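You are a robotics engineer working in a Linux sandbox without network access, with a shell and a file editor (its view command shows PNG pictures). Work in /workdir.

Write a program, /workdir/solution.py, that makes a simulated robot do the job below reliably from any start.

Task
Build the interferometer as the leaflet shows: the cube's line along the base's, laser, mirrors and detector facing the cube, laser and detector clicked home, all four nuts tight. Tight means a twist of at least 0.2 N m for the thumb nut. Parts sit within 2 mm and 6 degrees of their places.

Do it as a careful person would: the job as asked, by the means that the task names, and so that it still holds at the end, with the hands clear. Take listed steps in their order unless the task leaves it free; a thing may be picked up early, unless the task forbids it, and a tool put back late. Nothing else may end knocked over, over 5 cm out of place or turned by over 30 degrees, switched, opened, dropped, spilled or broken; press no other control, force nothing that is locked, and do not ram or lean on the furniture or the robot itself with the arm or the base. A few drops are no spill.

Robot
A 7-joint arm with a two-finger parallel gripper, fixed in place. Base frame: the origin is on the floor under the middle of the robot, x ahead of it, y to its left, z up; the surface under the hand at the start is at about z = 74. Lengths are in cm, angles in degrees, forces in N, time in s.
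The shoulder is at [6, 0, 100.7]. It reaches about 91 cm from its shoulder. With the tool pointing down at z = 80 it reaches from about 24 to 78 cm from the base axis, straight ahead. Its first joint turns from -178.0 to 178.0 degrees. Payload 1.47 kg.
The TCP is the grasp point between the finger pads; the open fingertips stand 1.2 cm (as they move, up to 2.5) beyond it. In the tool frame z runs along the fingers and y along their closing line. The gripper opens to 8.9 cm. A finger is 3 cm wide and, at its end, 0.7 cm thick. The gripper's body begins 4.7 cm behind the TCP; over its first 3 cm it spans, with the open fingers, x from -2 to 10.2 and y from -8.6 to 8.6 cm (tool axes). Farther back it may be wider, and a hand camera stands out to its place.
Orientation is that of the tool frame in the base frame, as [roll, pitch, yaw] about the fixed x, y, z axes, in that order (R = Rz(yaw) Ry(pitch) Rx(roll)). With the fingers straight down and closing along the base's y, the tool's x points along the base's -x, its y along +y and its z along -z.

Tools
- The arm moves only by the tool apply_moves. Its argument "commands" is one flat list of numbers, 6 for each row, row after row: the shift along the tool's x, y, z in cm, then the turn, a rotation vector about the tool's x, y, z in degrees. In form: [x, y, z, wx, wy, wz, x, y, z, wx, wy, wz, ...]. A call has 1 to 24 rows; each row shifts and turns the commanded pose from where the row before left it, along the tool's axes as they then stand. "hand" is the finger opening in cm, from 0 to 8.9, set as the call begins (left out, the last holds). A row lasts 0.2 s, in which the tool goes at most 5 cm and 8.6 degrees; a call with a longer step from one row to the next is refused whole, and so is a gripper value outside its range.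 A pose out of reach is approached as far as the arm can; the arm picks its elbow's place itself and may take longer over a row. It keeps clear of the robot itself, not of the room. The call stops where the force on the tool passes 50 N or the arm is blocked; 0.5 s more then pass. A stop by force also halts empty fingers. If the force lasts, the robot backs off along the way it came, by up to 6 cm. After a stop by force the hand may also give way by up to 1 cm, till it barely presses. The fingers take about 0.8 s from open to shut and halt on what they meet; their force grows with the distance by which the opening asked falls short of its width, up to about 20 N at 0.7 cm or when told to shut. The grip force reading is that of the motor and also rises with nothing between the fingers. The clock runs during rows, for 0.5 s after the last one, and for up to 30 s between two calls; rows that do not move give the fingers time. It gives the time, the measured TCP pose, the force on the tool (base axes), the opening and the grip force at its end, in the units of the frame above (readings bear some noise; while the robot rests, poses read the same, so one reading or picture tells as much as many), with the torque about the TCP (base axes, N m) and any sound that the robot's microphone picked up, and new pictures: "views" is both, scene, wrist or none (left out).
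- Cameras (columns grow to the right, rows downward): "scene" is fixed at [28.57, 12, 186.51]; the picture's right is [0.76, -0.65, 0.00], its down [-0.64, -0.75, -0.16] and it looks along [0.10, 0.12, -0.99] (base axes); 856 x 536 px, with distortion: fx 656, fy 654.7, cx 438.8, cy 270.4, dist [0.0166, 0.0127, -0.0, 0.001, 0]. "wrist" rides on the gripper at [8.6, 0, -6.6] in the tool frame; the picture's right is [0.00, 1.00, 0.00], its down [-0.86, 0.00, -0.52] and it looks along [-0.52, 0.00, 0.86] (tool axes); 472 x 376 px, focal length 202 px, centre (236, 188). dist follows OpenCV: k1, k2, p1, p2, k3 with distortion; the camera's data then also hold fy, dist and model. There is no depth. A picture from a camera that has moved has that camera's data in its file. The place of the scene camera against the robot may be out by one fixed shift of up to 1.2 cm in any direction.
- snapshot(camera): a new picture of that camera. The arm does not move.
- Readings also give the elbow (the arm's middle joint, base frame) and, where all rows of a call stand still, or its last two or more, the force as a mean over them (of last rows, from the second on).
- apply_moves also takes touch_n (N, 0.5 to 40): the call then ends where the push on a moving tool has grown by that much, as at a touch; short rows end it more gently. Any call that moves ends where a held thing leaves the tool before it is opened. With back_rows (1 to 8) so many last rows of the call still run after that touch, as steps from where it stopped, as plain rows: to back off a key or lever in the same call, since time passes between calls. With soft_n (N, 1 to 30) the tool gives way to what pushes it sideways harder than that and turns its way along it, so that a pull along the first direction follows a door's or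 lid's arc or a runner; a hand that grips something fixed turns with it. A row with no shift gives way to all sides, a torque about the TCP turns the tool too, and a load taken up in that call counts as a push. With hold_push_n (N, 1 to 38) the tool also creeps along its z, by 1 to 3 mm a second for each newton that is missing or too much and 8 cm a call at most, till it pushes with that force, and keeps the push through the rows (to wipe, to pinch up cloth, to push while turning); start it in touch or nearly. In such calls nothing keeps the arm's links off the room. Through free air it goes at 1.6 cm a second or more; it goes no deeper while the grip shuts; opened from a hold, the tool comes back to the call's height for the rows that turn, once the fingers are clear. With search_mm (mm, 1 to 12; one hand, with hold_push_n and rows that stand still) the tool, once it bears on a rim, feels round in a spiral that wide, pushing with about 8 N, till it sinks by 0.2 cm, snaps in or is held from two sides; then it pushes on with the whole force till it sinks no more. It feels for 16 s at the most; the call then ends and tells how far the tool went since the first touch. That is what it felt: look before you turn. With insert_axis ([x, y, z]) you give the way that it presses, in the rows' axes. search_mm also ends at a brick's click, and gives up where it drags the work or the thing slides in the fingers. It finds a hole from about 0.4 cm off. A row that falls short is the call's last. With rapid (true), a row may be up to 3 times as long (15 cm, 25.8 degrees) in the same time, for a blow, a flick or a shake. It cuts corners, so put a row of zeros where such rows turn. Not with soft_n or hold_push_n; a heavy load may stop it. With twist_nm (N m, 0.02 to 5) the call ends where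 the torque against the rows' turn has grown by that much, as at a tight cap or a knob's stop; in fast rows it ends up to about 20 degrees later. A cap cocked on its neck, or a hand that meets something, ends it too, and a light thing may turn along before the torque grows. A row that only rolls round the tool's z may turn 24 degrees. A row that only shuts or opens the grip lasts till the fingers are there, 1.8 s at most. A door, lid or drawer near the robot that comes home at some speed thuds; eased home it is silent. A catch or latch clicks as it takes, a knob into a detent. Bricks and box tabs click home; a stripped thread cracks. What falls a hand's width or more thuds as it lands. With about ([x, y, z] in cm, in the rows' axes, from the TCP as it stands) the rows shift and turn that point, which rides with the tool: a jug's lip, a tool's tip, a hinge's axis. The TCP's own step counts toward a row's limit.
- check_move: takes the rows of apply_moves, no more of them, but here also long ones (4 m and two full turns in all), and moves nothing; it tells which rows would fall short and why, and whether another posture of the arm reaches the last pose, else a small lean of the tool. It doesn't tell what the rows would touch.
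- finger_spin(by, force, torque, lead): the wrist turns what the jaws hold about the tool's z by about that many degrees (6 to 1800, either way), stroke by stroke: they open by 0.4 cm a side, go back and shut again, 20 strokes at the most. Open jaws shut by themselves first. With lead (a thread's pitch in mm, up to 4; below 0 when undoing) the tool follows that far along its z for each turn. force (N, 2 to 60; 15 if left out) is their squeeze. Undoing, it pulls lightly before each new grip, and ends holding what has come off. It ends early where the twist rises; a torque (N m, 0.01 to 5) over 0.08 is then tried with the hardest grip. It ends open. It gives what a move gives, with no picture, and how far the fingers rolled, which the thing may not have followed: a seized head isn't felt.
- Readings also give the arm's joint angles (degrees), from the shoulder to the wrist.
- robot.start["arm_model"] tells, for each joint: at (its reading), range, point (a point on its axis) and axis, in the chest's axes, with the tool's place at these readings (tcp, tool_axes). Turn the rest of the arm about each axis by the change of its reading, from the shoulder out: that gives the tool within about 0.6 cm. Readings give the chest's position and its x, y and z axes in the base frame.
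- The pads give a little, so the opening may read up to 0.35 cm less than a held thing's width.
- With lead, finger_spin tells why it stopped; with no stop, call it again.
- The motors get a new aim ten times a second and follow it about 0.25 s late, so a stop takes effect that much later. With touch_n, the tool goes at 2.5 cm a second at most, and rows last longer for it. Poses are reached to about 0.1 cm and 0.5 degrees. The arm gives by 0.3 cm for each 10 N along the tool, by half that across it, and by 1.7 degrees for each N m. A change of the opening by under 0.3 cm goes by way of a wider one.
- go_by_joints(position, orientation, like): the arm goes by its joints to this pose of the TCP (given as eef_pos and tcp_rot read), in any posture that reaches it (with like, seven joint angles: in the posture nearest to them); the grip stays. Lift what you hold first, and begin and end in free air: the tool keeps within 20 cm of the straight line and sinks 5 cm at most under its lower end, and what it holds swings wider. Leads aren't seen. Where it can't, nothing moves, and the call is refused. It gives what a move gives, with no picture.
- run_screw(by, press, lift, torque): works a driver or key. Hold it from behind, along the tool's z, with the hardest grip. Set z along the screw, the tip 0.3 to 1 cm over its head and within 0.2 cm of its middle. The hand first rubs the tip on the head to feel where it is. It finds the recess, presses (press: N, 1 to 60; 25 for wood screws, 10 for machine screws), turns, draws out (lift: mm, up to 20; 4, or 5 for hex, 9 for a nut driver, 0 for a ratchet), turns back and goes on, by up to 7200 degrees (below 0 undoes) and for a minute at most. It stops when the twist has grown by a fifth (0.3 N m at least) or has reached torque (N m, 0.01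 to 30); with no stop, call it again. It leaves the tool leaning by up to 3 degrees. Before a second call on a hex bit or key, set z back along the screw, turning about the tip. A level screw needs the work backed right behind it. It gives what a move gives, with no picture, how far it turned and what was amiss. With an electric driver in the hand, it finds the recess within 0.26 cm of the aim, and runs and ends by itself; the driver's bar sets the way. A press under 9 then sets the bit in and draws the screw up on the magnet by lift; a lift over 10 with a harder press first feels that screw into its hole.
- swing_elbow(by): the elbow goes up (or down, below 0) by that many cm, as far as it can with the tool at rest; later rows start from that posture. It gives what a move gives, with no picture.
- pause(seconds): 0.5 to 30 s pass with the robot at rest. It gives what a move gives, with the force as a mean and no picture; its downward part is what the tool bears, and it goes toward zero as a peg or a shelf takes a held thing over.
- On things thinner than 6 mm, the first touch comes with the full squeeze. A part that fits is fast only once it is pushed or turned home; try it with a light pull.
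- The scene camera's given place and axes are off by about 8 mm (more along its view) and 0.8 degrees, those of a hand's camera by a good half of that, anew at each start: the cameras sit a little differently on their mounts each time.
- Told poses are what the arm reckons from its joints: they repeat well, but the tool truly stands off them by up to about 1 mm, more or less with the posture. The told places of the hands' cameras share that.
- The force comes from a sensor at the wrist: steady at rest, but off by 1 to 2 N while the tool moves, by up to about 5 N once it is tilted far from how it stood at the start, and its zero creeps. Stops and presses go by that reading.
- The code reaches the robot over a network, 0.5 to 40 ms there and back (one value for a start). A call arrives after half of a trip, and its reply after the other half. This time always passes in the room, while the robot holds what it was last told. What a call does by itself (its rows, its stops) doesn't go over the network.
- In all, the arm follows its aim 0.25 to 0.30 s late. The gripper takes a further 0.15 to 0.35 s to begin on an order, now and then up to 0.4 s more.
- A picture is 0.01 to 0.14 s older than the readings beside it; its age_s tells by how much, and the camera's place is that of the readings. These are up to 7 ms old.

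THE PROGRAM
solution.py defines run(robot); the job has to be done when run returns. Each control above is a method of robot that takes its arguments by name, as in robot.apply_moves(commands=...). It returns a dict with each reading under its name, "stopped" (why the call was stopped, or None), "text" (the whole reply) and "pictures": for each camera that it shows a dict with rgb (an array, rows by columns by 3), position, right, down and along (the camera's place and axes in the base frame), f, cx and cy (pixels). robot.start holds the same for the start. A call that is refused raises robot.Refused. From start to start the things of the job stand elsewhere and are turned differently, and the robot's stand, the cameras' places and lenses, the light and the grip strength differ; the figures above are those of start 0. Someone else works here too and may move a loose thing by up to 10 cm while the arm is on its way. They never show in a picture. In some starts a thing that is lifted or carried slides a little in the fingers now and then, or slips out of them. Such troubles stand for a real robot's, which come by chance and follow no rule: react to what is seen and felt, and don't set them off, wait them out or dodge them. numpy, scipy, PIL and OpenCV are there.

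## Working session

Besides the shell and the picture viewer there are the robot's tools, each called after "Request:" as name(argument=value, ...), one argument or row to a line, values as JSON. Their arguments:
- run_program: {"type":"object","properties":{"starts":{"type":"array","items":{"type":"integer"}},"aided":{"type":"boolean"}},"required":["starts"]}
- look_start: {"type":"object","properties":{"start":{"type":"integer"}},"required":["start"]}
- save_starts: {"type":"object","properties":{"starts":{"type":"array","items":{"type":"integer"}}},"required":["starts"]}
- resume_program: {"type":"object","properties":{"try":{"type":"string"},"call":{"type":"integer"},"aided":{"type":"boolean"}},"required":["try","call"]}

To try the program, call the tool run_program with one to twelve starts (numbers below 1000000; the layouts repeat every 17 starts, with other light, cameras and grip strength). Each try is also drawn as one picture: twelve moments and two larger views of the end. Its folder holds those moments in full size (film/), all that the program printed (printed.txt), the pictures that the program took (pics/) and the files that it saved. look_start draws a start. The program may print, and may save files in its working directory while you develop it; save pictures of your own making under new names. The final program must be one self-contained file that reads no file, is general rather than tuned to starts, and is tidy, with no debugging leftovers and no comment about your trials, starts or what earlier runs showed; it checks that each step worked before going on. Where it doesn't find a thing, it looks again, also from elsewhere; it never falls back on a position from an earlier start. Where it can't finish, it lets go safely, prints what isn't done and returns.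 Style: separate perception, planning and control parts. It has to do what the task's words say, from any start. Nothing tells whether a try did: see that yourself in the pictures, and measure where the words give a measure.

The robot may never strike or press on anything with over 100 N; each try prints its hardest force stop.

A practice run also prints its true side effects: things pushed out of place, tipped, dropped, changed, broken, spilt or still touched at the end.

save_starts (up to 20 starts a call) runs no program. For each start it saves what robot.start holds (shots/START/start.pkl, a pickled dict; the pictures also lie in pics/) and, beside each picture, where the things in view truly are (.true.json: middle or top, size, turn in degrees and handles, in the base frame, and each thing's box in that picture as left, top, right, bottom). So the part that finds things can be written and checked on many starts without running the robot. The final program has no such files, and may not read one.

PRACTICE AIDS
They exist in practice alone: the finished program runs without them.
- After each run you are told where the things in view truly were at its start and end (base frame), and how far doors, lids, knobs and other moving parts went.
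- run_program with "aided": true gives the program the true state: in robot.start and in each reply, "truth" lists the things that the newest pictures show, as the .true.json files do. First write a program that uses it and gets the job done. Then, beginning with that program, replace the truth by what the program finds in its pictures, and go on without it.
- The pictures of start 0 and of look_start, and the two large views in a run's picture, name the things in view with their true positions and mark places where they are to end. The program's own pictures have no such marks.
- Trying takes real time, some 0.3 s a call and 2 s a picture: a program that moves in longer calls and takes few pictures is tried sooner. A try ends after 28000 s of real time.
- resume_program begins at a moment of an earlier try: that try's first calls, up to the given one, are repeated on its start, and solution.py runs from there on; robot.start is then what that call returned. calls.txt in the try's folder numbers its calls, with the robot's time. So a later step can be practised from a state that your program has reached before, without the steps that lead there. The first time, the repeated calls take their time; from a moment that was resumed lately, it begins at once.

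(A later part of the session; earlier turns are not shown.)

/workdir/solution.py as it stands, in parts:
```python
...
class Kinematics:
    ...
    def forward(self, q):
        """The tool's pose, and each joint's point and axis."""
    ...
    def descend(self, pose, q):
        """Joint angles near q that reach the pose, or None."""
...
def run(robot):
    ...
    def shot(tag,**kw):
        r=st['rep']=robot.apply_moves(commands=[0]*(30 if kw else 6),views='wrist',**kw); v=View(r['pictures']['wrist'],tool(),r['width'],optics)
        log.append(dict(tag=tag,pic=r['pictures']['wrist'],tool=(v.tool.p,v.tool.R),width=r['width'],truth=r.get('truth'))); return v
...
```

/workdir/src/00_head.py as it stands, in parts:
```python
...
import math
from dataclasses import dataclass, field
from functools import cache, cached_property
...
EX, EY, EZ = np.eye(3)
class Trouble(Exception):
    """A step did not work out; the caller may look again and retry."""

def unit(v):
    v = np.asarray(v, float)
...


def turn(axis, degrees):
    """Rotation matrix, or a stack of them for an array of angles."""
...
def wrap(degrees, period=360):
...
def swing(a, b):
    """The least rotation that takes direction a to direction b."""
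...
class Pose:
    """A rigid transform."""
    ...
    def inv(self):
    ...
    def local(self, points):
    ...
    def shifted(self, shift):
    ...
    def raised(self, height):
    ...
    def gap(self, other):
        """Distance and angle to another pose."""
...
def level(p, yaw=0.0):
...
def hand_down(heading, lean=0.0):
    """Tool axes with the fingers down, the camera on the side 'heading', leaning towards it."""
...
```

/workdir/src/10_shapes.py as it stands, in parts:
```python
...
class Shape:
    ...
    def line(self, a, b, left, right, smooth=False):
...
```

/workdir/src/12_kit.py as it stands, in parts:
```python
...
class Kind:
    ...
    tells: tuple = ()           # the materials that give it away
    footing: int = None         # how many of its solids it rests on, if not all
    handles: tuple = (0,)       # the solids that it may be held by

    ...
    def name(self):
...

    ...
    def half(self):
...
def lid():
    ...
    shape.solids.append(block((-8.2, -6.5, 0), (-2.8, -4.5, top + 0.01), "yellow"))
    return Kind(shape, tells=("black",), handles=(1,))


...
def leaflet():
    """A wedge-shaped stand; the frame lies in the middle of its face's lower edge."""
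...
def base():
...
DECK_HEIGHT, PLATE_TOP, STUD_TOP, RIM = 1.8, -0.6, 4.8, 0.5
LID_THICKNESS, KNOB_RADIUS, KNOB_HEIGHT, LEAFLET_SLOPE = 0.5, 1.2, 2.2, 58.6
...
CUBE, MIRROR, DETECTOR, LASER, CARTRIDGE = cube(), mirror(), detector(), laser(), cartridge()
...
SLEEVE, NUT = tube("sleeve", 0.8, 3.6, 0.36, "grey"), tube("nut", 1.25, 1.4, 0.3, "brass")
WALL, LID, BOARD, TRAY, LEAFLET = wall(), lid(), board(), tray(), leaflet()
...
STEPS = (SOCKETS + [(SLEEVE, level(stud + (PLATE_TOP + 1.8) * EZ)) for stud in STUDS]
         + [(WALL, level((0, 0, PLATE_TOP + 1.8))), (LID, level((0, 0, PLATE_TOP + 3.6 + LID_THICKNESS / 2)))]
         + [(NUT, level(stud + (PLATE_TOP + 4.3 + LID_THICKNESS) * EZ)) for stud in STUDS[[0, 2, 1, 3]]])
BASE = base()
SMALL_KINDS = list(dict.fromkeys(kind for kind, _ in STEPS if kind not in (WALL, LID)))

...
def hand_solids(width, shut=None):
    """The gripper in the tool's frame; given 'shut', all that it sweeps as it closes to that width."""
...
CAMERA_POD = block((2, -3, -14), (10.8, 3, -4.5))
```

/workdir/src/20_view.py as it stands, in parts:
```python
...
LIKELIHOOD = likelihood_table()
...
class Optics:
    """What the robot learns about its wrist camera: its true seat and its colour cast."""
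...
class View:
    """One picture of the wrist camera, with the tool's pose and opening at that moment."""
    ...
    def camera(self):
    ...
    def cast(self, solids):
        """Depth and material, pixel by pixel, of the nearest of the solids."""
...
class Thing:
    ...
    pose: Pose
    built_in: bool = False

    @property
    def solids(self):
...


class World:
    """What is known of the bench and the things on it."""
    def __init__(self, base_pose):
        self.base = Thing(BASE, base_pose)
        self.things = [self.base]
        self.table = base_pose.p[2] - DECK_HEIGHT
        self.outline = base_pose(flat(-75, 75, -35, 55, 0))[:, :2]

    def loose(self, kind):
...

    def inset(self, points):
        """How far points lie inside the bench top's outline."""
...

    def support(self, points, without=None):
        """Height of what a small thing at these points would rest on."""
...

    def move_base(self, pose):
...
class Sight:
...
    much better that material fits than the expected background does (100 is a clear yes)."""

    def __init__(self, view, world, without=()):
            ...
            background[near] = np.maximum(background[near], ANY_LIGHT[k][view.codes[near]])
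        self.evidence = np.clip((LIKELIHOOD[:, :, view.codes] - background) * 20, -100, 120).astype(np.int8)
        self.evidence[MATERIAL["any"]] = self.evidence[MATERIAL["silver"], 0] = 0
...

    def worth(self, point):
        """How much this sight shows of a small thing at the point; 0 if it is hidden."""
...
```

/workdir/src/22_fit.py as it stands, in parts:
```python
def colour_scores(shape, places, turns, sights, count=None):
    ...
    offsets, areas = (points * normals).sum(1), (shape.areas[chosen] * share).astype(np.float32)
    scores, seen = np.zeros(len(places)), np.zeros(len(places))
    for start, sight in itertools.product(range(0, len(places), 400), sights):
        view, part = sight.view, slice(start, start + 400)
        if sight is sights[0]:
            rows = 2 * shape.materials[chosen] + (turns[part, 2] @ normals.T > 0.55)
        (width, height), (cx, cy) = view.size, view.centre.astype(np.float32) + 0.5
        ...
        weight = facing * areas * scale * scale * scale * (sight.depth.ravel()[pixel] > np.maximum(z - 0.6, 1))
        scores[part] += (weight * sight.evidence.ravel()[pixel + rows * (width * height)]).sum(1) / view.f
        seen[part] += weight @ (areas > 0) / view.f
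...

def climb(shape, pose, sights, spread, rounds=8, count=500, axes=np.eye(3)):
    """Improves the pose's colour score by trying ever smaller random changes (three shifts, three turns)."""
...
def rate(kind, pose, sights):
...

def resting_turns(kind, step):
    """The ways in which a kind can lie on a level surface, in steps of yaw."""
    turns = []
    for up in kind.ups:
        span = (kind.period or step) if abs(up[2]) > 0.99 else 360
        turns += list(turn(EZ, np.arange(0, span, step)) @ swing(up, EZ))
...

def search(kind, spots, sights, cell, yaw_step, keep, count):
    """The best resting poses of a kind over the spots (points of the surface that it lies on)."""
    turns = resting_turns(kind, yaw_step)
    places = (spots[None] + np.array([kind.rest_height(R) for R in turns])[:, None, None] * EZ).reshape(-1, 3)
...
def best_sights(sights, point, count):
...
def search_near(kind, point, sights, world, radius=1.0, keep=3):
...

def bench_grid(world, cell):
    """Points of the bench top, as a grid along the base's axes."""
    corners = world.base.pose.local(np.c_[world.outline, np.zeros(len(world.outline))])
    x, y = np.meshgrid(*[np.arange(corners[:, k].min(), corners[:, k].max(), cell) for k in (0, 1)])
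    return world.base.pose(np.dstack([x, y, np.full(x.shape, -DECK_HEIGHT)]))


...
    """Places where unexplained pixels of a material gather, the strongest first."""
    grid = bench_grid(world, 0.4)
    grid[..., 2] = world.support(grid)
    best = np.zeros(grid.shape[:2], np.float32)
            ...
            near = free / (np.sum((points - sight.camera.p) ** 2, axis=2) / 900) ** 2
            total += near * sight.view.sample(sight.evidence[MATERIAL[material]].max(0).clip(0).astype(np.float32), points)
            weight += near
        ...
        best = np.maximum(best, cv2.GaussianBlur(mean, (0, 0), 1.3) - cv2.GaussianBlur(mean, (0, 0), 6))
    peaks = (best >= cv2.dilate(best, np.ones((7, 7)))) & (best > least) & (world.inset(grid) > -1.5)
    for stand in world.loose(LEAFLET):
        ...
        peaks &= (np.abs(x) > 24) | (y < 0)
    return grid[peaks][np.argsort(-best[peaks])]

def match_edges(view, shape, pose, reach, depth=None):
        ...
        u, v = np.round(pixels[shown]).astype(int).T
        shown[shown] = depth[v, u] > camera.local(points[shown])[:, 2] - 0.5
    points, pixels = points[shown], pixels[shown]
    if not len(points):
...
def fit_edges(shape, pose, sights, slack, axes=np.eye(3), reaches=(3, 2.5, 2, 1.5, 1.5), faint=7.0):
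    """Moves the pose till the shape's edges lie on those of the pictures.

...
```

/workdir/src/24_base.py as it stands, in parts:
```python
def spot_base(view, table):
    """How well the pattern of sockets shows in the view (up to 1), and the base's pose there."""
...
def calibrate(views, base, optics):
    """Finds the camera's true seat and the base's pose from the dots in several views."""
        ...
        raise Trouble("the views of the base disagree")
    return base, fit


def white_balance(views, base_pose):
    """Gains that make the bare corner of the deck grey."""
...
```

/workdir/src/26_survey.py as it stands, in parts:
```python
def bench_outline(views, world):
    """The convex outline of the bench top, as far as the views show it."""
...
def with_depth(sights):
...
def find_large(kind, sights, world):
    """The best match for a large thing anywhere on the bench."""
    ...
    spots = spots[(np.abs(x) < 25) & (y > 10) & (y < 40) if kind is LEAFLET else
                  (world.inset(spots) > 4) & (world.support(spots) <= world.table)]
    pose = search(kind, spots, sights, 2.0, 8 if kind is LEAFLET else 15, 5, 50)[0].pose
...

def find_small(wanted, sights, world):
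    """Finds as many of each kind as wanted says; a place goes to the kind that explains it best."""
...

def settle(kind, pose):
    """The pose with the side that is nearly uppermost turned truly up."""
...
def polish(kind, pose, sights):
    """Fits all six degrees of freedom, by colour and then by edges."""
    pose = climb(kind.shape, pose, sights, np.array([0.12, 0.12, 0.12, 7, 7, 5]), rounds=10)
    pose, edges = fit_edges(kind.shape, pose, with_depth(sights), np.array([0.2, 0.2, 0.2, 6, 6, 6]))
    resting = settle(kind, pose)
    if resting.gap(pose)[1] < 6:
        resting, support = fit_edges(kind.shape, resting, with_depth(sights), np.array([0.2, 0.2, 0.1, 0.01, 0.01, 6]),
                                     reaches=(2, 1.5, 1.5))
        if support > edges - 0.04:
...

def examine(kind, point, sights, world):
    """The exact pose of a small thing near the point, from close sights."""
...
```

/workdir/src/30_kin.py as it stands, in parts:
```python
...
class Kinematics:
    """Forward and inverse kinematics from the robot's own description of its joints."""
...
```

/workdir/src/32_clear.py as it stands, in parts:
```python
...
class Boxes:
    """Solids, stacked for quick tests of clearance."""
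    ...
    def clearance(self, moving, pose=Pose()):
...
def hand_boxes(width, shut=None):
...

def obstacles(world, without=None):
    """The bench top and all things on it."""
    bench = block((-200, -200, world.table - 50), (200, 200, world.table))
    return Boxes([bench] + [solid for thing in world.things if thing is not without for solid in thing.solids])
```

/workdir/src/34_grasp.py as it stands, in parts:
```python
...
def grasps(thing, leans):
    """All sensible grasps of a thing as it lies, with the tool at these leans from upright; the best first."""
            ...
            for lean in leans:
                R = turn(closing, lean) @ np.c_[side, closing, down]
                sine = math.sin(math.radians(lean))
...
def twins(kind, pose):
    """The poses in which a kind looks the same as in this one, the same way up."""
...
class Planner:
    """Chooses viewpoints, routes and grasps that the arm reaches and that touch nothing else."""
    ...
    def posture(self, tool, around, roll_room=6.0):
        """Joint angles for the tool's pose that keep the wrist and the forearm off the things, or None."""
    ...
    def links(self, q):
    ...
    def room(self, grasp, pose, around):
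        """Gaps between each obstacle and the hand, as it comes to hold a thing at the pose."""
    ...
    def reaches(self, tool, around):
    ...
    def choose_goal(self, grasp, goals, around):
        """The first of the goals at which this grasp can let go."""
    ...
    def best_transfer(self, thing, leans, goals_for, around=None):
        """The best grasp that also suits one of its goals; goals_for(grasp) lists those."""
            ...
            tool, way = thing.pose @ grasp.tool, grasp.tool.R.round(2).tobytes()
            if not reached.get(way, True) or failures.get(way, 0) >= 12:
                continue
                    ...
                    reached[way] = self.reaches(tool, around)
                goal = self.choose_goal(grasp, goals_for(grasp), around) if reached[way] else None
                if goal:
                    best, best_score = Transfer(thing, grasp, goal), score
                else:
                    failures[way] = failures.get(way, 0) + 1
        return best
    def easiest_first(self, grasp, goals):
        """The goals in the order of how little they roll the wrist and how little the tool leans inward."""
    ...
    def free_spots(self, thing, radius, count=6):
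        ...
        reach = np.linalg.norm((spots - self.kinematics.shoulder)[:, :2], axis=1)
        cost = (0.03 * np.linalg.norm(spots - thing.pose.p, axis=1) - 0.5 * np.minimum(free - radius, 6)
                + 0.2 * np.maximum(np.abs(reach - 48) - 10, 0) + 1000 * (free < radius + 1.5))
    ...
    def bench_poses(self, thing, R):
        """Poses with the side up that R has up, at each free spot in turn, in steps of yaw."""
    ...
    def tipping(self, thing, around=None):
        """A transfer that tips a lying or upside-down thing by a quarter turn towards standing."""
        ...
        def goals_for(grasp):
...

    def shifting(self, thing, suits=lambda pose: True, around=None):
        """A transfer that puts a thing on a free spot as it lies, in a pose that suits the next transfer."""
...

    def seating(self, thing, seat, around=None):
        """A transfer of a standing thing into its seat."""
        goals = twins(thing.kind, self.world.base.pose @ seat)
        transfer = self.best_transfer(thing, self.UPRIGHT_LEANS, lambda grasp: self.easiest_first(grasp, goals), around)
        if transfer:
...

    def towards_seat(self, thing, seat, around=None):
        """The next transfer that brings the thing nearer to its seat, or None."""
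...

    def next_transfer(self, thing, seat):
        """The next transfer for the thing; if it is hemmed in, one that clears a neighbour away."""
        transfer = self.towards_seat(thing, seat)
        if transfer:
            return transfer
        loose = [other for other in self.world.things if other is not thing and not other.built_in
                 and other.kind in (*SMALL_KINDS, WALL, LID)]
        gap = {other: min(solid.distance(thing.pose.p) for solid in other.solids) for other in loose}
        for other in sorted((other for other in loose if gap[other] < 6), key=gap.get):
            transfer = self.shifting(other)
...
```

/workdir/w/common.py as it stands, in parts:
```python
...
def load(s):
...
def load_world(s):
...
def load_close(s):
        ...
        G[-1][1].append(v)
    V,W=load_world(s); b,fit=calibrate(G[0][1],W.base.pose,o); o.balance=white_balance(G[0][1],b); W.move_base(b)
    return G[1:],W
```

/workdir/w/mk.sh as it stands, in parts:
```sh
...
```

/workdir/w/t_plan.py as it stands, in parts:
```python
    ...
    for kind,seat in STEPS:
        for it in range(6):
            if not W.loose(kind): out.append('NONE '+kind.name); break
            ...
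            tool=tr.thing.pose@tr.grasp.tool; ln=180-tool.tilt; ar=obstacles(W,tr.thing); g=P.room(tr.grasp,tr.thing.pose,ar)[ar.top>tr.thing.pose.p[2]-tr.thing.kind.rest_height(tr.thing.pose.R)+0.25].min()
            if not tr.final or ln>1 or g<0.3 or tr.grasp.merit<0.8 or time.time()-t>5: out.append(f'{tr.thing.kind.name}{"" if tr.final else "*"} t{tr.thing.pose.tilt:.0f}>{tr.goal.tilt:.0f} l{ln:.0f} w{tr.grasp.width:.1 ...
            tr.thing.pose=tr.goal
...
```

```bash
cd /workdir && python3 - <<'E'
s=open('src/34_grasp.py').read()
s=s.replace("R = turn(closing, lean) @ np.c_[side","R = turn(closing, -lean) @ np.c_[side")
s=s.replace("failures.get(way, 0) >= 12","failures.get(way, 0) > 300")
s=s.replace('''                goal = self.choose_goal(grasp, goals_for(grasp), around) if reached[way] else None
''','''                goals = goals_for(grasp) if reached[way] else []
                goal = self.choose_goal(grasp, goals, around)
''').replace("failures[way] = failures.get(way, 0) + 1","failures[way] = failures.get(way, 0) + (len(goals) or np.inf)")
open('src/34_grasp.py','w').write(s)
s=open('w/t_plan.py').read()
s=s.replace("for it in range(6)","for it in range(4)").replace("if not tr.final or ln>1 or g<0.3 or tr.grasp.merit<0.8 or time.time()-t>5","if not tr.final or ln>20 or g<0.3 or tr.grasp.merit<0.3 or time.time()-t>5")
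s=s.replace("""{tr.thing.kind.name}{"" if tr.final else "*"} t{tr.thing.pose.tilt:.0f}>{tr.goal.tilt:.0f} l{ln:.0f} w{tr.grasp.width:.1f}/{tr.grasp.opening:.1f} g{g:.1f} m{tr.grasp.merit:.1f} {time.time()-t:.0f}s""","""{tr.thing.kind.name[:4]} {tr.thing.pose.tilt:.0f}>{tr.goal.tilt:.0f} l{ln:.0f} m{tr.grasp.merit:.1f} {time.time()-t:.0f}s""")
open('w/t_plan.py','w').write(s)
E
(timeout 550 w/mk.sh w/t_plan.py 0 1 4 5 & timeout 550 w/mk.sh w/t_plan.py 9 10 12 14; wait) 2>&1 | sort -n | cut -c1-500
```

```text
0 13 mirr 79>0 l55 m-1.3 0s | mirr 83>90 l15 m0.4 0s | mirr 90>90 l0 m1.7 0s | mirr 90>90 l0 m1.7 0s | mirr 90>90 l0 m1.7 0s | LOOP mirror | cart 90>90 l0 m1.6 0s | cart 90>90 l0 m1.8 1s | cart 90>90 l0 m1.8 1s | cart 90>90 l0 m1.8 1s | LOOP cartridge | filt 90>0 l36 m-1.8 0s | FAIL wall[20. 39.  0.]
1 8 
4 10 mirr 90>90 l0 m0.4 0s | mirr 90>0 l62 m-1.4 0s | cart 90>90 l0 m1.6 1s | cart 90>90 l0 m1.8 1s | cart 90>90 l0 m1.8 1s | cart 90>90 l0 m1.8 1s | LOOP cartridge | wall 0>0 l24 m0.4 1s | nut 0>0 l24 m-0.1 0s
5 12 lens 90>90 l0 m1.0 1s | lens 90>90 l0 m1.4 1s | lens 90>0 l62 m-1.1 1s | wave 90>0 l36 m-1.8 0s | FAIL wall[-12.  42.   0.]
9 8 lens 90>90 l0 m0.6 0s | lens 90>0 l62 m-2.5 0s
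10 8 aper 90>0 l36 m-1.8 0s
12 9 mirr 90>90 l12 m-0.3 0s | mirr 90>0 l36 m-0.9 0s | lid 0>0 l34 m0.0 1s
14 9 filt 90>90 l0 m1.1 0s | filt 90>0 l36 m-1.8 0s
```

```bash
cd /workdir && python3 - <<'E'
s=open('src/20_view.py').read()
s=s.replace('''    def support(self''','''    def open_to(self, points, margin):
        """Whether points lie that far inside the bench top's outline, and not behind the leaflet."""
        inside = self.inset(points) > margin
        for stand in self.loose(LEAFLET):
            x, y, _ = np.moveaxis(stand.pose.local(points), -1, 0)
            inside &= (np.abs(x) > 25 + margin) | (y < -margin - 1.5)
        return inside

    def support(self''')
open('src/20_view.py','w').write(s)
s=open('src/22_fit.py').read()
a=s.index("    peaks = (best >= cv2.dilate"); b=s.index("    return grid[peaks]")
s=s[:a]+"    peaks = (best >= cv2.dilate(best, np.ones((7, 7)))) & (best > least) & world.open_to(grid, -1.5)\n"+s[b:]
open('src/22_fit.py','w').write(s)
s=open('src/26_survey.py').read()
s=s.replace("(world.inset(spots) > 4) & (world","world.open_to(spots, 4) & (world")
open('src/26_survey.py','w').write(s)
E
(w/mk.sh w/t_big.py 0 1 2 3 4 5 6 8 9 & w/mk.sh w/t_big.py 7 10 11 12 13 14 15 16; wait) | sed 's/.*wall//' | tr '\n' ';'
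sed -n '1,/^    return W/p' w/t_plan.py >> w/common.py; sed -i '1,/^    return W/d' w/t_plan.py
cat > w/t1.py <<'E'
W=truth_world(4); P=Planner(Kinematics(load(4)[3]['start']),W); th=W.loose(CARTRIDGE)[0]; print(th.pose.tilt)
tr=P.next_transfer(th,SOCKETS[7][1]); th.pose=tr.goal; print(W.base.pose.local(th.pose.p),th.pose.R[:,2])
ar=obstacles(W,th)
for g in grasps(th,P.TIPPING_LEANS)[:40:4]:
    tool=th.pose@g.tool; print(round(g.merit,2),g.width,round(180-tool.tilt),tool.R[:,2],P.room(g,th.pose,ar).min().round(2),P.reaches(tool,ar),P.kinematics.posture(tool))
E
w/mk.sh w/t1.py
```

```text
 [-30.2  16.3] 68 q0.66 e0.48 [ 0.03 -0.01] 0.2 25; [-25.9   7.7] -5 q0.43 e0.40 [ 0.11 -0.03] 0.0 29; [-30.6   9.1] -7 q0.42 e0.42 [ 0.07 -0.11] 0.4 25; [-33.2  13.7] -80 q0.43 e0.40 [0.19 0.01] -0.5 29; [-40.6   5.1] -9 q0.47 e0.46 [ 0.05 -0.12] 0.2 25; [-22.7  10.7] 86 q0.55 e0.52 [-0.04  0.07] 0.5 29; [-27.5   5.9] 0 q0.45 e0.54 [ 0.05 -0.04] 0.0 25; [-34.6  15.4] 68 q0.45 e0.45 [-0.01 -0.09] -0.4 28; [-23.3   5.3] 2 q0.47 e0.48 [ 0.07 -0.06] -0.3 26; [-30.7  20. ] -87 q0.63 e0.49 [0.02 0.13] 0.3 24; [-28.4  11.6] -2 q0.58 e0.53 [ 0.08 -0.04] 0.0 27; [-31.7  10.5] -5 q0.43 e0.39 [0.12 0.15] -0.9 23; [-26.8   5.3] -3 q0.47 e0.37 [-0.09 -0.05] 0.2 25; [-29.7   8.5] 5 q0.52 e0.52 [0.08 0.02] -0.2 24; [-35.2  20.6] 41 q0.46 e0.44 [-0.09  0.08] 0.2 27; [-36.8  15.9] -22 q0.46 e0.30 [-0.   -0.01] -0.3 25; [-28.9  11.4] 5 q0.38 e0.42 [-0.    0.04] -0.2 28;90.0000404034879
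[-18.3   1.9  -0.7] [-0.97 -0.23 -0.  ]
0.54 2.6 30 [ 0.12 -0.49 -0.87] 0.17 True [ 29.35  45.7   -2.22  85.87 -31.89  60.62 -56.88]
0.3 2.6 30 [ 0.12 -0.49 -0.87] 0.55 True [ 29.35  45.3   -2.19  85.9  -31.81  60.95 -57.07]
0.22 2.6 36 [-0.14  0.57 -0.81] -1.63 True [ 3.67 44.48  2.86 89.8  40.46 58.58 56.68]
0.16 2.2 30 [-0.49 -0.12 -0.87] -1.78 False None
0.13 2.2 30 [-0.49 -0.12 -0.87] -1.8 False None
0.07 2.6 30 [ 0.12 -0.49 -0.87] 0.17 True [ 28.98  45.51  -2.23  86.23 -32.05  60.32 -57.05]
0.03 2.6 30 [ 0.12 -0.49 -0.87] 0.17 True [ 30.07  46.09  -2.18  85.12 -31.56  61.24 -56.54]
0.0 2.6 36 [ 0.14 -0.57 -0.81] -0.21 True [ 31.31  48.02  -2.46  83.22 -36.42  65.07 -53.44]
-0.04 2.6 30 [-0.12  0.49 -0.87] -0.6 True [ 5.3  42.77  2.57 91.32 35.03 55.05 60.96]
-0.06 2.6 30 [ 0.12 -0.49 -0.87] 0.17 True [ 29.35  45.7   -2.22  85.87 -31.89  60.62 -56.88]
```

```bash
cd /workdir && python3 - <<'E'
s=open('src/20_view.py').read()
a=s.index("        self.evidence = np.clip"); b=s.index("    def worth(self")
s=s[:a]+'''        self.background, self.planes = background, {}
        self.depth[[0, -1]] = self.depth[:, [0, -1]] = 0

    def evidence(self, material):
        """Two pictures, for shade and for light, of how much better the material fits than the background."""
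        if material not in self.planes:
            planes = np.clip((LIKELIHOOD[material][:, self.view.codes] - self.background) * 20, -100, 120).astype(np.int8)
            planes[:, self.view.hand_depth < 99] = 0
            planes[0] *= material != MATERIAL["silver"]
            self.planes[material] = planes
        return self.planes[material]

    def stacked(self, materials):
        if materials not in self.planes:
            self.planes[materials] = np.stack([self.evidence(material) for material in materials]).ravel()
        return self.planes[materials]

'''+s[b:]
s=s.replace('''    """A view set against what the world already explains: per material, lighting and pixel, how
    much better that material fits than the expected background does (100 is a clear yes)."""''','''    """A view set against what the world already explains; evidence of 100 is a clear yes."""''')
s=s.replace('''        self.things = [self.base]
''','''        self.things = [self.base]
        self.leads = []             # further guesses at where small things lie
''')
s=s.replace('''    def inset(self''','''    def wanted(self, kind):
        """How many of a kind are not built in yet."""
        return sum(other is kind for other, _ in STEPS) - sum(t.kind is kind and t.built_in for t in self.things)

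    def inset(self''')
open('src/20_view.py','w').write(s)

s=open('src/22_fit.py').read()
s=s.replace('''    scores, seen = np.zeros(len(places)), np.zeros(len(places))
''','''    materials, which = np.unique(shape.materials[chosen], return_inverse=True)
    scores, seen = np.zeros(len(places)), np.zeros(len(places))
''').replace("rows = 2 * shape.materials[chosen] +","rows = 2 * which +").replace("sight.evidence.ravel()[pixel","sight.stacked(tuple(materials))[pixel")
s=s.replace("sight.evidence[MATERIAL[material]].max(0)","sight.evidence(MATERIAL[material]).max(0)")
s=s.replace('''def bench_grid(world, cell):
    """Points of the bench top, as a grid along the base's axes."""
    corners = world.base.pose.local(np.c_[world.outline, np.zeros(len(world.outline))])
    x, y = np.meshgrid(*[np.arange(corners[:, k].min(), corners[:, k].max(), cell) for k in (0, 1)])
''','''def bench_grid(world, cell, centre=np.zeros(3), radius=np.inf):
    """Points of the bench top round a centre, as a grid along the base's axes."""
    corners = world.base.pose.local(np.c_[world.outline, np.zeros(len(world.outline))])
    middle = world.base.pose.local(centre)
    low, high = np.maximum(corners.min(0) - 2, middle - radius), np.minimum(corners.max(0) + 2, middle + radius)
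    x, y = np.meshgrid(*[np.arange(low[k], max(high[k], low[k] + 2), cell) for k in (0, 1)])
''')
s=s.replace('''def blobs(material, sights, world, least=0.08):''','''def blobs(material, sights, world, centre, radius, least=0.08):''').replace('''    grid = bench_grid(world, 0.4)
''','''    grid = bench_grid(world, 0.4, centre, radius + 3)
''').replace('''& world.open_to(grid, -1.5)
''','''& world.open_to(grid, -1.5)
    peaks &= np.linalg.norm((grid - centre)[..., :2], axis=2) < radius
''')
s=s.replace("[:, 2] - 0.5\n    points, pixels = points[shown]","[:, 2] - 0.3\n    points, pixels = points[shown]")
open('src/22_fit.py','w').write(s)

s=open('src/26_survey.py').read()
s=s[:s.index('def find_small')]+s[s.index('def settle('):s.index('def examine(')]+'''def apart(a, b):
    return float(np.linalg.norm((a - b)[:2]))


def candidates(kind, points, sights, world):
    """For each distinct point, the likeliest resting poses of the kind there and the sights that show them."""
    found, done = [], []
    for point in points:
        near = best_sights(sights, np.r_[point[:2], world.support(point) + 1.4], 3)
        if near and all(apart(point, other) > 1.2 for other in done):
            done.append(point)
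            options = search_near(kind, point, near, world, keep=2)
            best = options[0]
            if best.quality > 0.03:
                best.edges = fit_edges(kind.shape, best.pose, with_depth(near), np.array([0.2, 0.2, 0.2, 3, 3, 6]))[1]
                found.append((best, near))
    return found


def examine(match, sights, world):
    """The exact pose and posture of a thing that was roughly matched, from close sights."""
    kind = match.kind
    options = search_near(kind, match.pose.p, sights, world, radius=0.5, keep=7)
    options += search(kind, np.array([np.r_[match.pose.p[:2], world.support(match.pose.p) + 0.3]]), sights,
                      0.5, 20, 2, 120, (EZ,))
    return max((polish(kind, option.pose, sights) for option in options), key=lambda option: option.merit)


def weight_of(match, sights):
    """A match's merit per area of the thing that the sights show, to compare matches from different sights."""
    return match.merit / max(sum(sight.worth(match.pose.p) for sight in sights) * sights[0].view.f ** 2, 1)


def identify(world, views, centre, radius, exact=False):
    """Replaces what is believed about the small loose things near the centre by what the views show."""
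    before = [thing for thing in world.things
              if thing.kind in SMALL_KINDS and not thing.built_in and apart(thing.pose.p, centre) < radius]
    world.things = [thing for thing in world.things if thing not in before]
    world.leads = [lead for lead in world.leads if apart(lead.pose.p, centre) > radius / 2]
    sights = [Sight(view, world) for view in views]
    kinds = [kind for kind in SMALL_KINDS if world.wanted(kind)]
    peaks = {tell: blobs(tell, sights, world, centre, radius) for tell in {tell for kind in kinds for tell in kind.tells}}
    rough = []
    for kind in kinds:
        count = 3 if exact else 2 * world.wanted(kind) + 6
        points = [thing.pose.p for thing in before if thing.kind is kind]
        rough += candidates(kind, points + [point for tell in kind.tells for point in peaks[tell][:count]], sights, world)
    rough.sort(key=lambda entry: -weight_of(*entry))
    while rough:
        rivals = [entry for entry in rough if apart(entry[0].pose.p, rough[0][0].pose.p) < 1.5]
        rough = rough[1:] if not rivals else [entry for entry in rough if not any(entry is rival for rival in rivals)]
        if exact and rivals[0][0].quality > 0.08:
            firsts = {match.kind: (match, near) for match, near in rivals[::-1] if match.merit > 0.4 * rivals[0][0].merit}
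            rivals = sorted(((examine(match, near, world), near) for match, near in firsts.values()),
                            key=lambda entry: -weight_of(*entry))
        best = rivals[0][0]
        taken = any(solid.distance(best.pose.p) < 0.1 for thing in world.things for solid in thing.solids
                    if thing.kind is not BASE)
        debug("match", best.kind.name, world.base.pose.local(best.pose.p), f"t{best.pose.tilt:.0f} q{best.quality:.2f} e{best.edges:.2f}",
              f"w{weight_of(*rivals[0]):.2f}", [f"{m.kind.name} {weight_of(m, n):.2f}" for m, n in rivals[1:]], taken)
        if not taken and best.quality > 0.12 and best.edges > (0.3 if exact else 0.15):
            world.things.append(Thing(best.kind, best.pose, weight=weight_of(*rivals[0])))
            rivals = rivals[1:]
        if not exact:
            world.leads += [Thing(match.kind, match.pose, weight=weight_of(match, near)) for match, near in rivals]
    world.leads += [thing for thing in before if apart(thing.pose.p, centre) > radius / 2
                    and all(apart(thing.pose.p, other.pose.p) > 1.5 for other in world.loose(thing.kind))]


def find_lid(sights, world):
    points = blobs("black", sights, world, world.base.pose.p, np.inf)[:12]
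    found = candidates(LID, points, sights, world)
    return max(found, key=lambda entry: weight_of(*entry))[0] if found else None


def map_bench(world, views):
    """Finds all loose things anew, the large ones first so that they explain their own pixels."""
    world.things = [thing for thing in world.things if thing.built_in or thing is world.base]
    world.leads = []
    for kind in (TRAY, LEAFLET, BOARD, WALL, LID):
        if kind in (TRAY, LEAFLET, BOARD) or world.wanted(kind):
            sights = [Sight(view, world) for view in views]
            match = find_lid(sights, world) if kind is LID else find_large(kind, sights, world)
            if match and match.quality > 0.2:
                world.things.append(Thing(kind, match.pose))
    identify(world, views, world.base.pose.p, np.inf)


def refit(thing, views, world, reach=0.4):
    """The match of a thing that lies level, within some reach of where it is believed to be."""
    sights = [Sight(view, world, [thing]) for view in views]
    spin = math.degrees(reach / max(thing.kind.radius, 3))
    pose = climb(thing.kind.shape, thing.pose, sights, np.array([reach / 2, reach / 2, 0, 0, 0, spin / 2]))
    pose, edges = fit_edges(thing.kind.shape, pose, with_depth(sights), np.array([0.3, 0.3, 0.01, 0.01, 0.01, 4]),
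                            faint=thing.kind.faint)
    match = rate(thing.kind, pose, sights)
    match.edges = edges
    return match


def track_base(world, views, hiding=()):
    """Follows the base if it has been nudged; tells how well its edges fit."""
    solids = [solid for thing in world.things if thing.kind is not LID for solid in thing.solids] + list(hiding)
    sights = [(view, np.minimum(view.cast(solids)[0], view.hand_depth)) for view in views]
    slack = np.array([0.5, 0.5, 0.002, 0.002, 0.002, 2])
    pose, edges = fit_edges(BASE.shape, world.base.pose, sights, slack, reaches=(2.5, 2, 1.5, 1.5))
    if edges < 0.45:
        for reaches in ((6, 4, 3, 2, 1.5, 1.5), (14, 10, 7, 5, 3, 2, 1.5, 1.5)):
            pose, edges = max((pose, edges), fit_edges(BASE.shape, world.base.pose, sights, slack, reaches=reaches),
                              key=lambda fit: fit[1])
    debug("base", world.base.pose.local(pose.p), f"{wrap(pose.yaw - world.base.pose.yaw):.2f} e{edges:.2f}")
    if edges > 0.25:
        world.move_base(level(np.r_[pose.p[:2], world.base.pose.p[2]], pose.yaw))
    return edges


def find_in_hand(thing, expected, view, world):
    """The pose of the held thing: nearly as expected, unless the picture shows that it has slid."""
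    shape, axes, sights = thing.kind.shape, view.tool.R, [Sight(view, world, [thing])]
    spin = 3 if thing.kind is LID else 0.5
    matches = []
    for slack in ((0.15, 0.04, 0.02, 0.2, 0.3, spin), (0.3, 0.04, 0.3, 0.4, 6, spin)):
        pose = climb(shape, expected, sights, np.array(slack), axes=axes)
        pose = pose if slack[2] > 0.1 or thing.kind is LID else expected
        pose, edges = fit_edges(shape, pose, with_depth(sights), np.array(slack) / 2, axes, faint=thing.kind.faint)
        matches.append(rate(thing.kind, pose, sights))
        matches[-1].edges = edges
        debug("hand", (pose.p - expected.p) @ axes, Rotation.from_matrix(pose.R @ expected.R.T).as_rotvec(degrees=True) @ axes,
              f"q{matches[-1].quality:.2f} e{edges:.2f}")
    firm, slid = matches
    return slid if slid.edges > firm.edges + 0.07 or slid.quality > firm.quality + 0.1 else firm
'''
s=s.replace("rough = rough[1:] if not rivals else [entry","rough = [entry")
open('src/26_survey.py','w').write(s)

s=open('src/22_fit.py').read()
s=s.replace('''def resting_turns(kind, step):''','''def resting_turns(kind, step, ups):''').replace("for up in kind.ups:\n        span","for up in ups:\n        span")
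s=s.replace("def search(kind, spots, sights, cell, yaw_step, keep, count):","def search(kind, spots, sights, cell, yaw_step, keep, count, ups=None):").replace("resting_turns(kind, yaw_step)","resting_turns(kind, yaw_step, ups or kind.ups)")
open('src/22_fit.py','w').write(s)
s=open('src/20_view.py').read()
s=s.replace('''    built_in: bool = False
''','''    built_in: bool = False
    weight: float = 0.0         # how strongly the pictures speak for it
''')
open('src/20_view.py','w').write(s)
s=open('src/12_kit.py').read()
s=s.replace('''    footing: int''','''    faint: float = 7.0          # the least change of colour that counts as one of its edges
    footing: int''').replace('tells=("black",), handles=(1,))','tells=("black",), handles=(1,), faint=4.0)')
open('src/12_kit.py','w').write(s)
s=open('src/26_survey.py').read()
s=s.replace('''    pose, edges = fit_edges(kind.shape, pose, with_depth(sights), np.array([0.2, 0.2, 0.2, 6, 6, 6]))
    resting = settle(kind, pose)
''','''    pose, edges = fit_edges(kind.shape, pose, with_depth(sights), np.array([0.2, 0.2, 0.2, 6, 6, 6]))
    if kind.reversible and pose.tilt > 90:
        pose = pose @ Pose(R=turn(EX, 180))
    resting = settle(kind, pose)
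''')
open('src/26_survey.py','w').write(s)

s=open('src/34_grasp.py').read()
a=s.index("    def shifting(self"); b=s.index("    def seating(self")
s=s[:a]+'''    def shifting(self, thing, places=None):
        """A transfer that puts a thing on a free spot as it lies."""
        places = places or self.bench_poses(thing, settle(thing.kind, thing.pose).R)
        return self.best_transfer(thing, self.UPRIGHT_LEANS + (34, -45), lambda grasp: [
            goal for poses in places for goal in self.easiest_first(grasp, poses)[:6]])

    def tipping_places(self, thing):
        """Poses on the bench in which a lying thing could be tipped up."""
        around, places = obstacles(self.world, thing), []
        for poses in self.bench_poses(thing, settle(thing.kind, thing.pose).R):
            places.append([pose for pose in poses[::3] if self.tipping(Thing(thing.kind, pose), around)])
            if sum(map(len, places)) >= 3:
                break
        return places

'''+s[b:]
s=s.replace("def seating(self, thing, seat, around=None)","def seating(self, thing, seat)").replace("self.easiest_first(grasp, goals), around)","self.easiest_first(grasp, goals))")
a=s.index("    def towards_seat("); b=s.index("        loose = [other")
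s=s[:a]+'''    def next_transfer(self, thing, seat):
        """The next transfer that brings a thing nearer its seat; if it is hemmed in, one that clears a neighbour."""
        if thing.pose.tilt < 40:
            transfer = self.seating(thing, seat) or self.shifting(thing)
        else:
            transfer = self.tipping(thing) or self.shifting(thing, self.tipping_places(thing))
        if transfer:
            return transfer
'''+s[b:]
s=s.replace("- 0.5 * np.minimum(free - radius, 6)","- 0.5 * np.minimum(free - radius, 8)")
s+='''
    def blanketed(self, without=None):
        """The obstacles, under a blanket that covers small things wherever they may be."""
        return obstacles(self.world, without, BLANKET)

    def viewpoints(self, point, count, distance=5.5, first=0):
        """Tool poses round a point from which the camera sees it well, as different as can be."""
        around, hand = self.blanketed(), hand_boxes(WIDE_OPEN)
        screens = [solid for thing in self.world.things for solid in thing.solids
                   if thing.kind is not LID and solid.distance(point) > 0.6]
        azimuth, options = self.kinematics.azimuth(point), []
        for heading in range(-150, 151, 25):
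            for extra, lean in sorted(itertools.product((0, 1, 2.5, 5, 9), (0, 12, 25, 38)), key=lambda x: x[0] + x[1] / 6):
                R = turn(turn(EZ, azimuth) @ EY, -lean) @ hand_down(azimuth + heading)
                tool = Pose(point - R[:, 2] * (distance + extra), R)
                if around.clearance(hand, tool) > 1.0 and self.posture(tool, around) is not None:
                    eye = tool(CAMERA_SEAT)
                    hidden = np.mean([any(solid.entry(eye, unit(point + z * EZ - eye)[None])[0] < np.linalg.norm(point - eye)
                                          for solid in screens) for z in (-0.7, 0, 0.7)])
                    options.append((tool, unit(eye - point), heading, extra / 20 + 1.2 * hidden))
                    break
        chosen = []
        while options and len(chosen) < count:
            chosen.append(min(options, key=lambda option: option[3] + (
                -min(np.linalg.norm(option[1] - other[1]) for other in chosen) if chosen else abs(option[2] - first) / 300)))
            options = [option for option in options if option is not chosen[-1]]
        if not chosen:
            raise Trouble("no place to look from")
        return [option[0] for option in sorted(chosen, key=lambda option: option[2])]

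    def above(self, tool, height, q, around):
        """The pose raised to a height over the bench (drawn in if that is out of reach), with its joint angles."""
        rise = max(self.world.table + height - tool.p[2], 0)
        for inward in (0, 0.35, 0.8):
            pose = tool.shifted(rise * (EZ + inward * unit((self.kinematics.shoulder - tool.p) * (1, 1, 0))))
            joints = self.posture(pose, around) if q is None else self.kinematics.descend(pose, q)
            if joints is not None:
                return pose, joints
        return None, None

    def route(self, start, q, goal, moving, without=None):
        """A clear way: the pose to rise to, the joint angles to swing through, and the pose to sink from."""
        around, covered = obstacles(self.world, without), self.blanketed(without)
        for height in (0, 8, 10, 12, 14, 17, 21, 26, 32):
            (risen, first), (sunk, last) = self.above(start, height, q, around), self.above(goal, height, None, around)
            if risen and sunk:
                path = np.linspace(first, last, 2 + int(np.abs(last - first).max() / 3))
                if all(covered.clearance(moving, self.kinematics.forward(joints)[0]) > 0.9
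                       and around.clearance(self.links(joints)) > 0.4 for joints in path):
                    return risen, path, sunk
        raise Trouble("no clear way for the arm")
'''
open('src/34_grasp.py','w').write(s)
s=open('src/32_clear.py').read()
s=s.replace('''def obstacles(world, without=None):''','''def obstacles(world, without=None, blanket=0.0):''').replace("(200, 200, world.table))","(200, 200, world.table + blanket))")
open('src/32_clear.py','w').write(s)
s=open('src/12_kit.py').read()
s+='''CAMERA_SEAT = np.array([8.6, 0, -6.6])
WIDE_OPEN = 8.8
BLANKET = 4.2       # no small loose part stands much higher than this over the bench
'''
open('src/12_kit.py','w').write(s)
E
cat > src/40_arm.py <<'E'


# ======================================================================================
# Control
# ======================================================================================

class Arm:
    """The robot's controls in terms of poses, and its wrist camera."""

    def __init__(self, robot):
        self.robot, self.reply = robot, robot.start
        self.kinematics, self.optics = Kinematics(robot.start), Optics()

    @property
    def tool(self):
        return Pose(self.reply["eef_pos"], Rotation.from_euler("xyz", self.reply["tcp_rot"], degrees=True).as_matrix())

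    @property
    def joints(self):
        return np.array(self.reply["joint angles"], float)

    @property
    def width(self):
        return self.reply["width"]

    def call(self, control, **arguments):
        """Runs one control and tells why it stopped early, if it did."""
        try:
            self.reply = getattr(self.robot, control)(**arguments)
        except self.robot.Refused as refusal:
            raise Trouble(f"{control} was refused: {refusal}") from None
        return self.reply["stopped"]

    def glide(self, target, step=2.0, **options):
        """Goes straight to the pose, in rows of at most that step; tells why it stopped early, if it did."""
        here = self.tool
        distance, angle = here.gap(target)
        count = max(1, math.ceil(distance / step), math.ceil(angle / (3 * min(step, 2.5))))
        spin = Rotation.from_matrix(here.R.T @ target.R).as_rotvec(degrees=True) / count
        shift = (target.p - here.p) @ here.R / count
        rows = [np.r_[Rotation.from_rotvec(-k * spin, degrees=True).apply(shift), spin] for k in range(count)]
        for first in range(0, count, 24):
            stopped = self.call("apply_moves", commands=np.ravel(rows[first:first + 24]).tolist(), **options)
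            if stopped:
                return stopped
        return None

    def move(self, target, step=2.0, **options):
        """A straight move that has to arrive."""
        stopped = self.glide(target, step, **options)
        if stopped or self.tool.gap(target)[0] > 0.6:
            raise Trouble(f"a move ended early: {stopped or 'it fell short'}")

    def settle_at(self, target):
        """Takes out what is left of the error after a move."""
        for _ in range(2):
            distance, angle = self.tool.gap(target)
            if distance > 0.012 or angle > 0.12:
                self.move(target, 0.5)

    def swing_to(self, pose, q):
        orientation = Rotation.from_matrix(pose.R).as_euler("xyz", degrees=True)
        stopped = self.call("go_by_joints", position=pose.p.tolist(), orientation=orientation.tolist(), like=q.tolist())
        if stopped:
            raise Trouble(f"a swing ended early: {stopped}")

    def swing_along(self, path, end):
        """Follows joint angles to the pose at their end, in as few swings as keep near a straight line."""
        poses = [self.kinematics.forward(q)[0] for q in path[:-1]] + [end]
        points = np.array([pose.p for pose in poses])
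        bulge = np.linalg.norm(np.cross(points - points[0], unit(points[-1] - points[0])), axis=1).max()
        pieces = 1 + int(math.sqrt(bulge / 10))
        for piece in range(1, pieces + 1):
            k = round(piece * (len(path) - 1) / pieces)
            self.swing_to(poses[k], path[k])

    def set_hand(self, opening):
        self.call("apply_moves", commands=[0] * 6, hand=float(np.clip(opening, 0, WIDE_OPEN)))

    def look(self):
        self.call("apply_moves", commands=[0] * 6, views="wrist")
        return View(self.reply["pictures"]["wrist"], self.tool, self.width, self.optics)
E
cat > src/50_build.py <<'E'


class Builder:
    """Carries out the leaflet's steps."""

    CALIBRATION_VIEWS = [(0, 2, 20, -25), (0, 13, 15, 18), (80, 7, 17, 0), (155, 7, 17, 0),
                         (90, 0, 19, -30), (-80, 13, 15, 18), (-155, 7, 17, 0), (-90, 0, 19, -30)]
    SURVEYS = [[(45, 10), (42, -12), (24, -12), (25, 10), (6, -12), (0, 10), (-12, -12), (-25, 10), (-30, -12),
                (-48, -12), (-45, 10)],
               [(52, -14), (50, 6), (36, 22), (33, -3), (33, -18), (15, -18), (14, 6), (-3, -18), (-14, 6),
                (-21, -18), (-39, -18), (-35, 0), (-36, 22), (-52, 4), (-54, -14)]]

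    def __init__(self, robot):
        self.arm = Arm(robot)
        self.world = self.planner = None
        self.held = None            # the transfer under way
        self.seated = {}            # step -> thing
        self.surveys = 0

    # ---- getting about

    def travel(self, goal):
        """Takes the tool, with what it holds, over everything to the pose."""
        arm, held = self.arm, self.held
        solids = hand_solids(arm.width) + [CAMERA_POD]
        if held:
            solids += Thing(held.thing.kind, held.grasp.tool.inv()).solids
        risen, path, sunk = self.planner.route(arm.tool, arm.joints, goal, Boxes(solids), held and held.thing)
        if arm.tool.gap(risen)[0] > 0.2:
            arm.move(risen)
        arm.swing_along(path, sunk)
        if sunk.gap(goal)[0] > 0.2:
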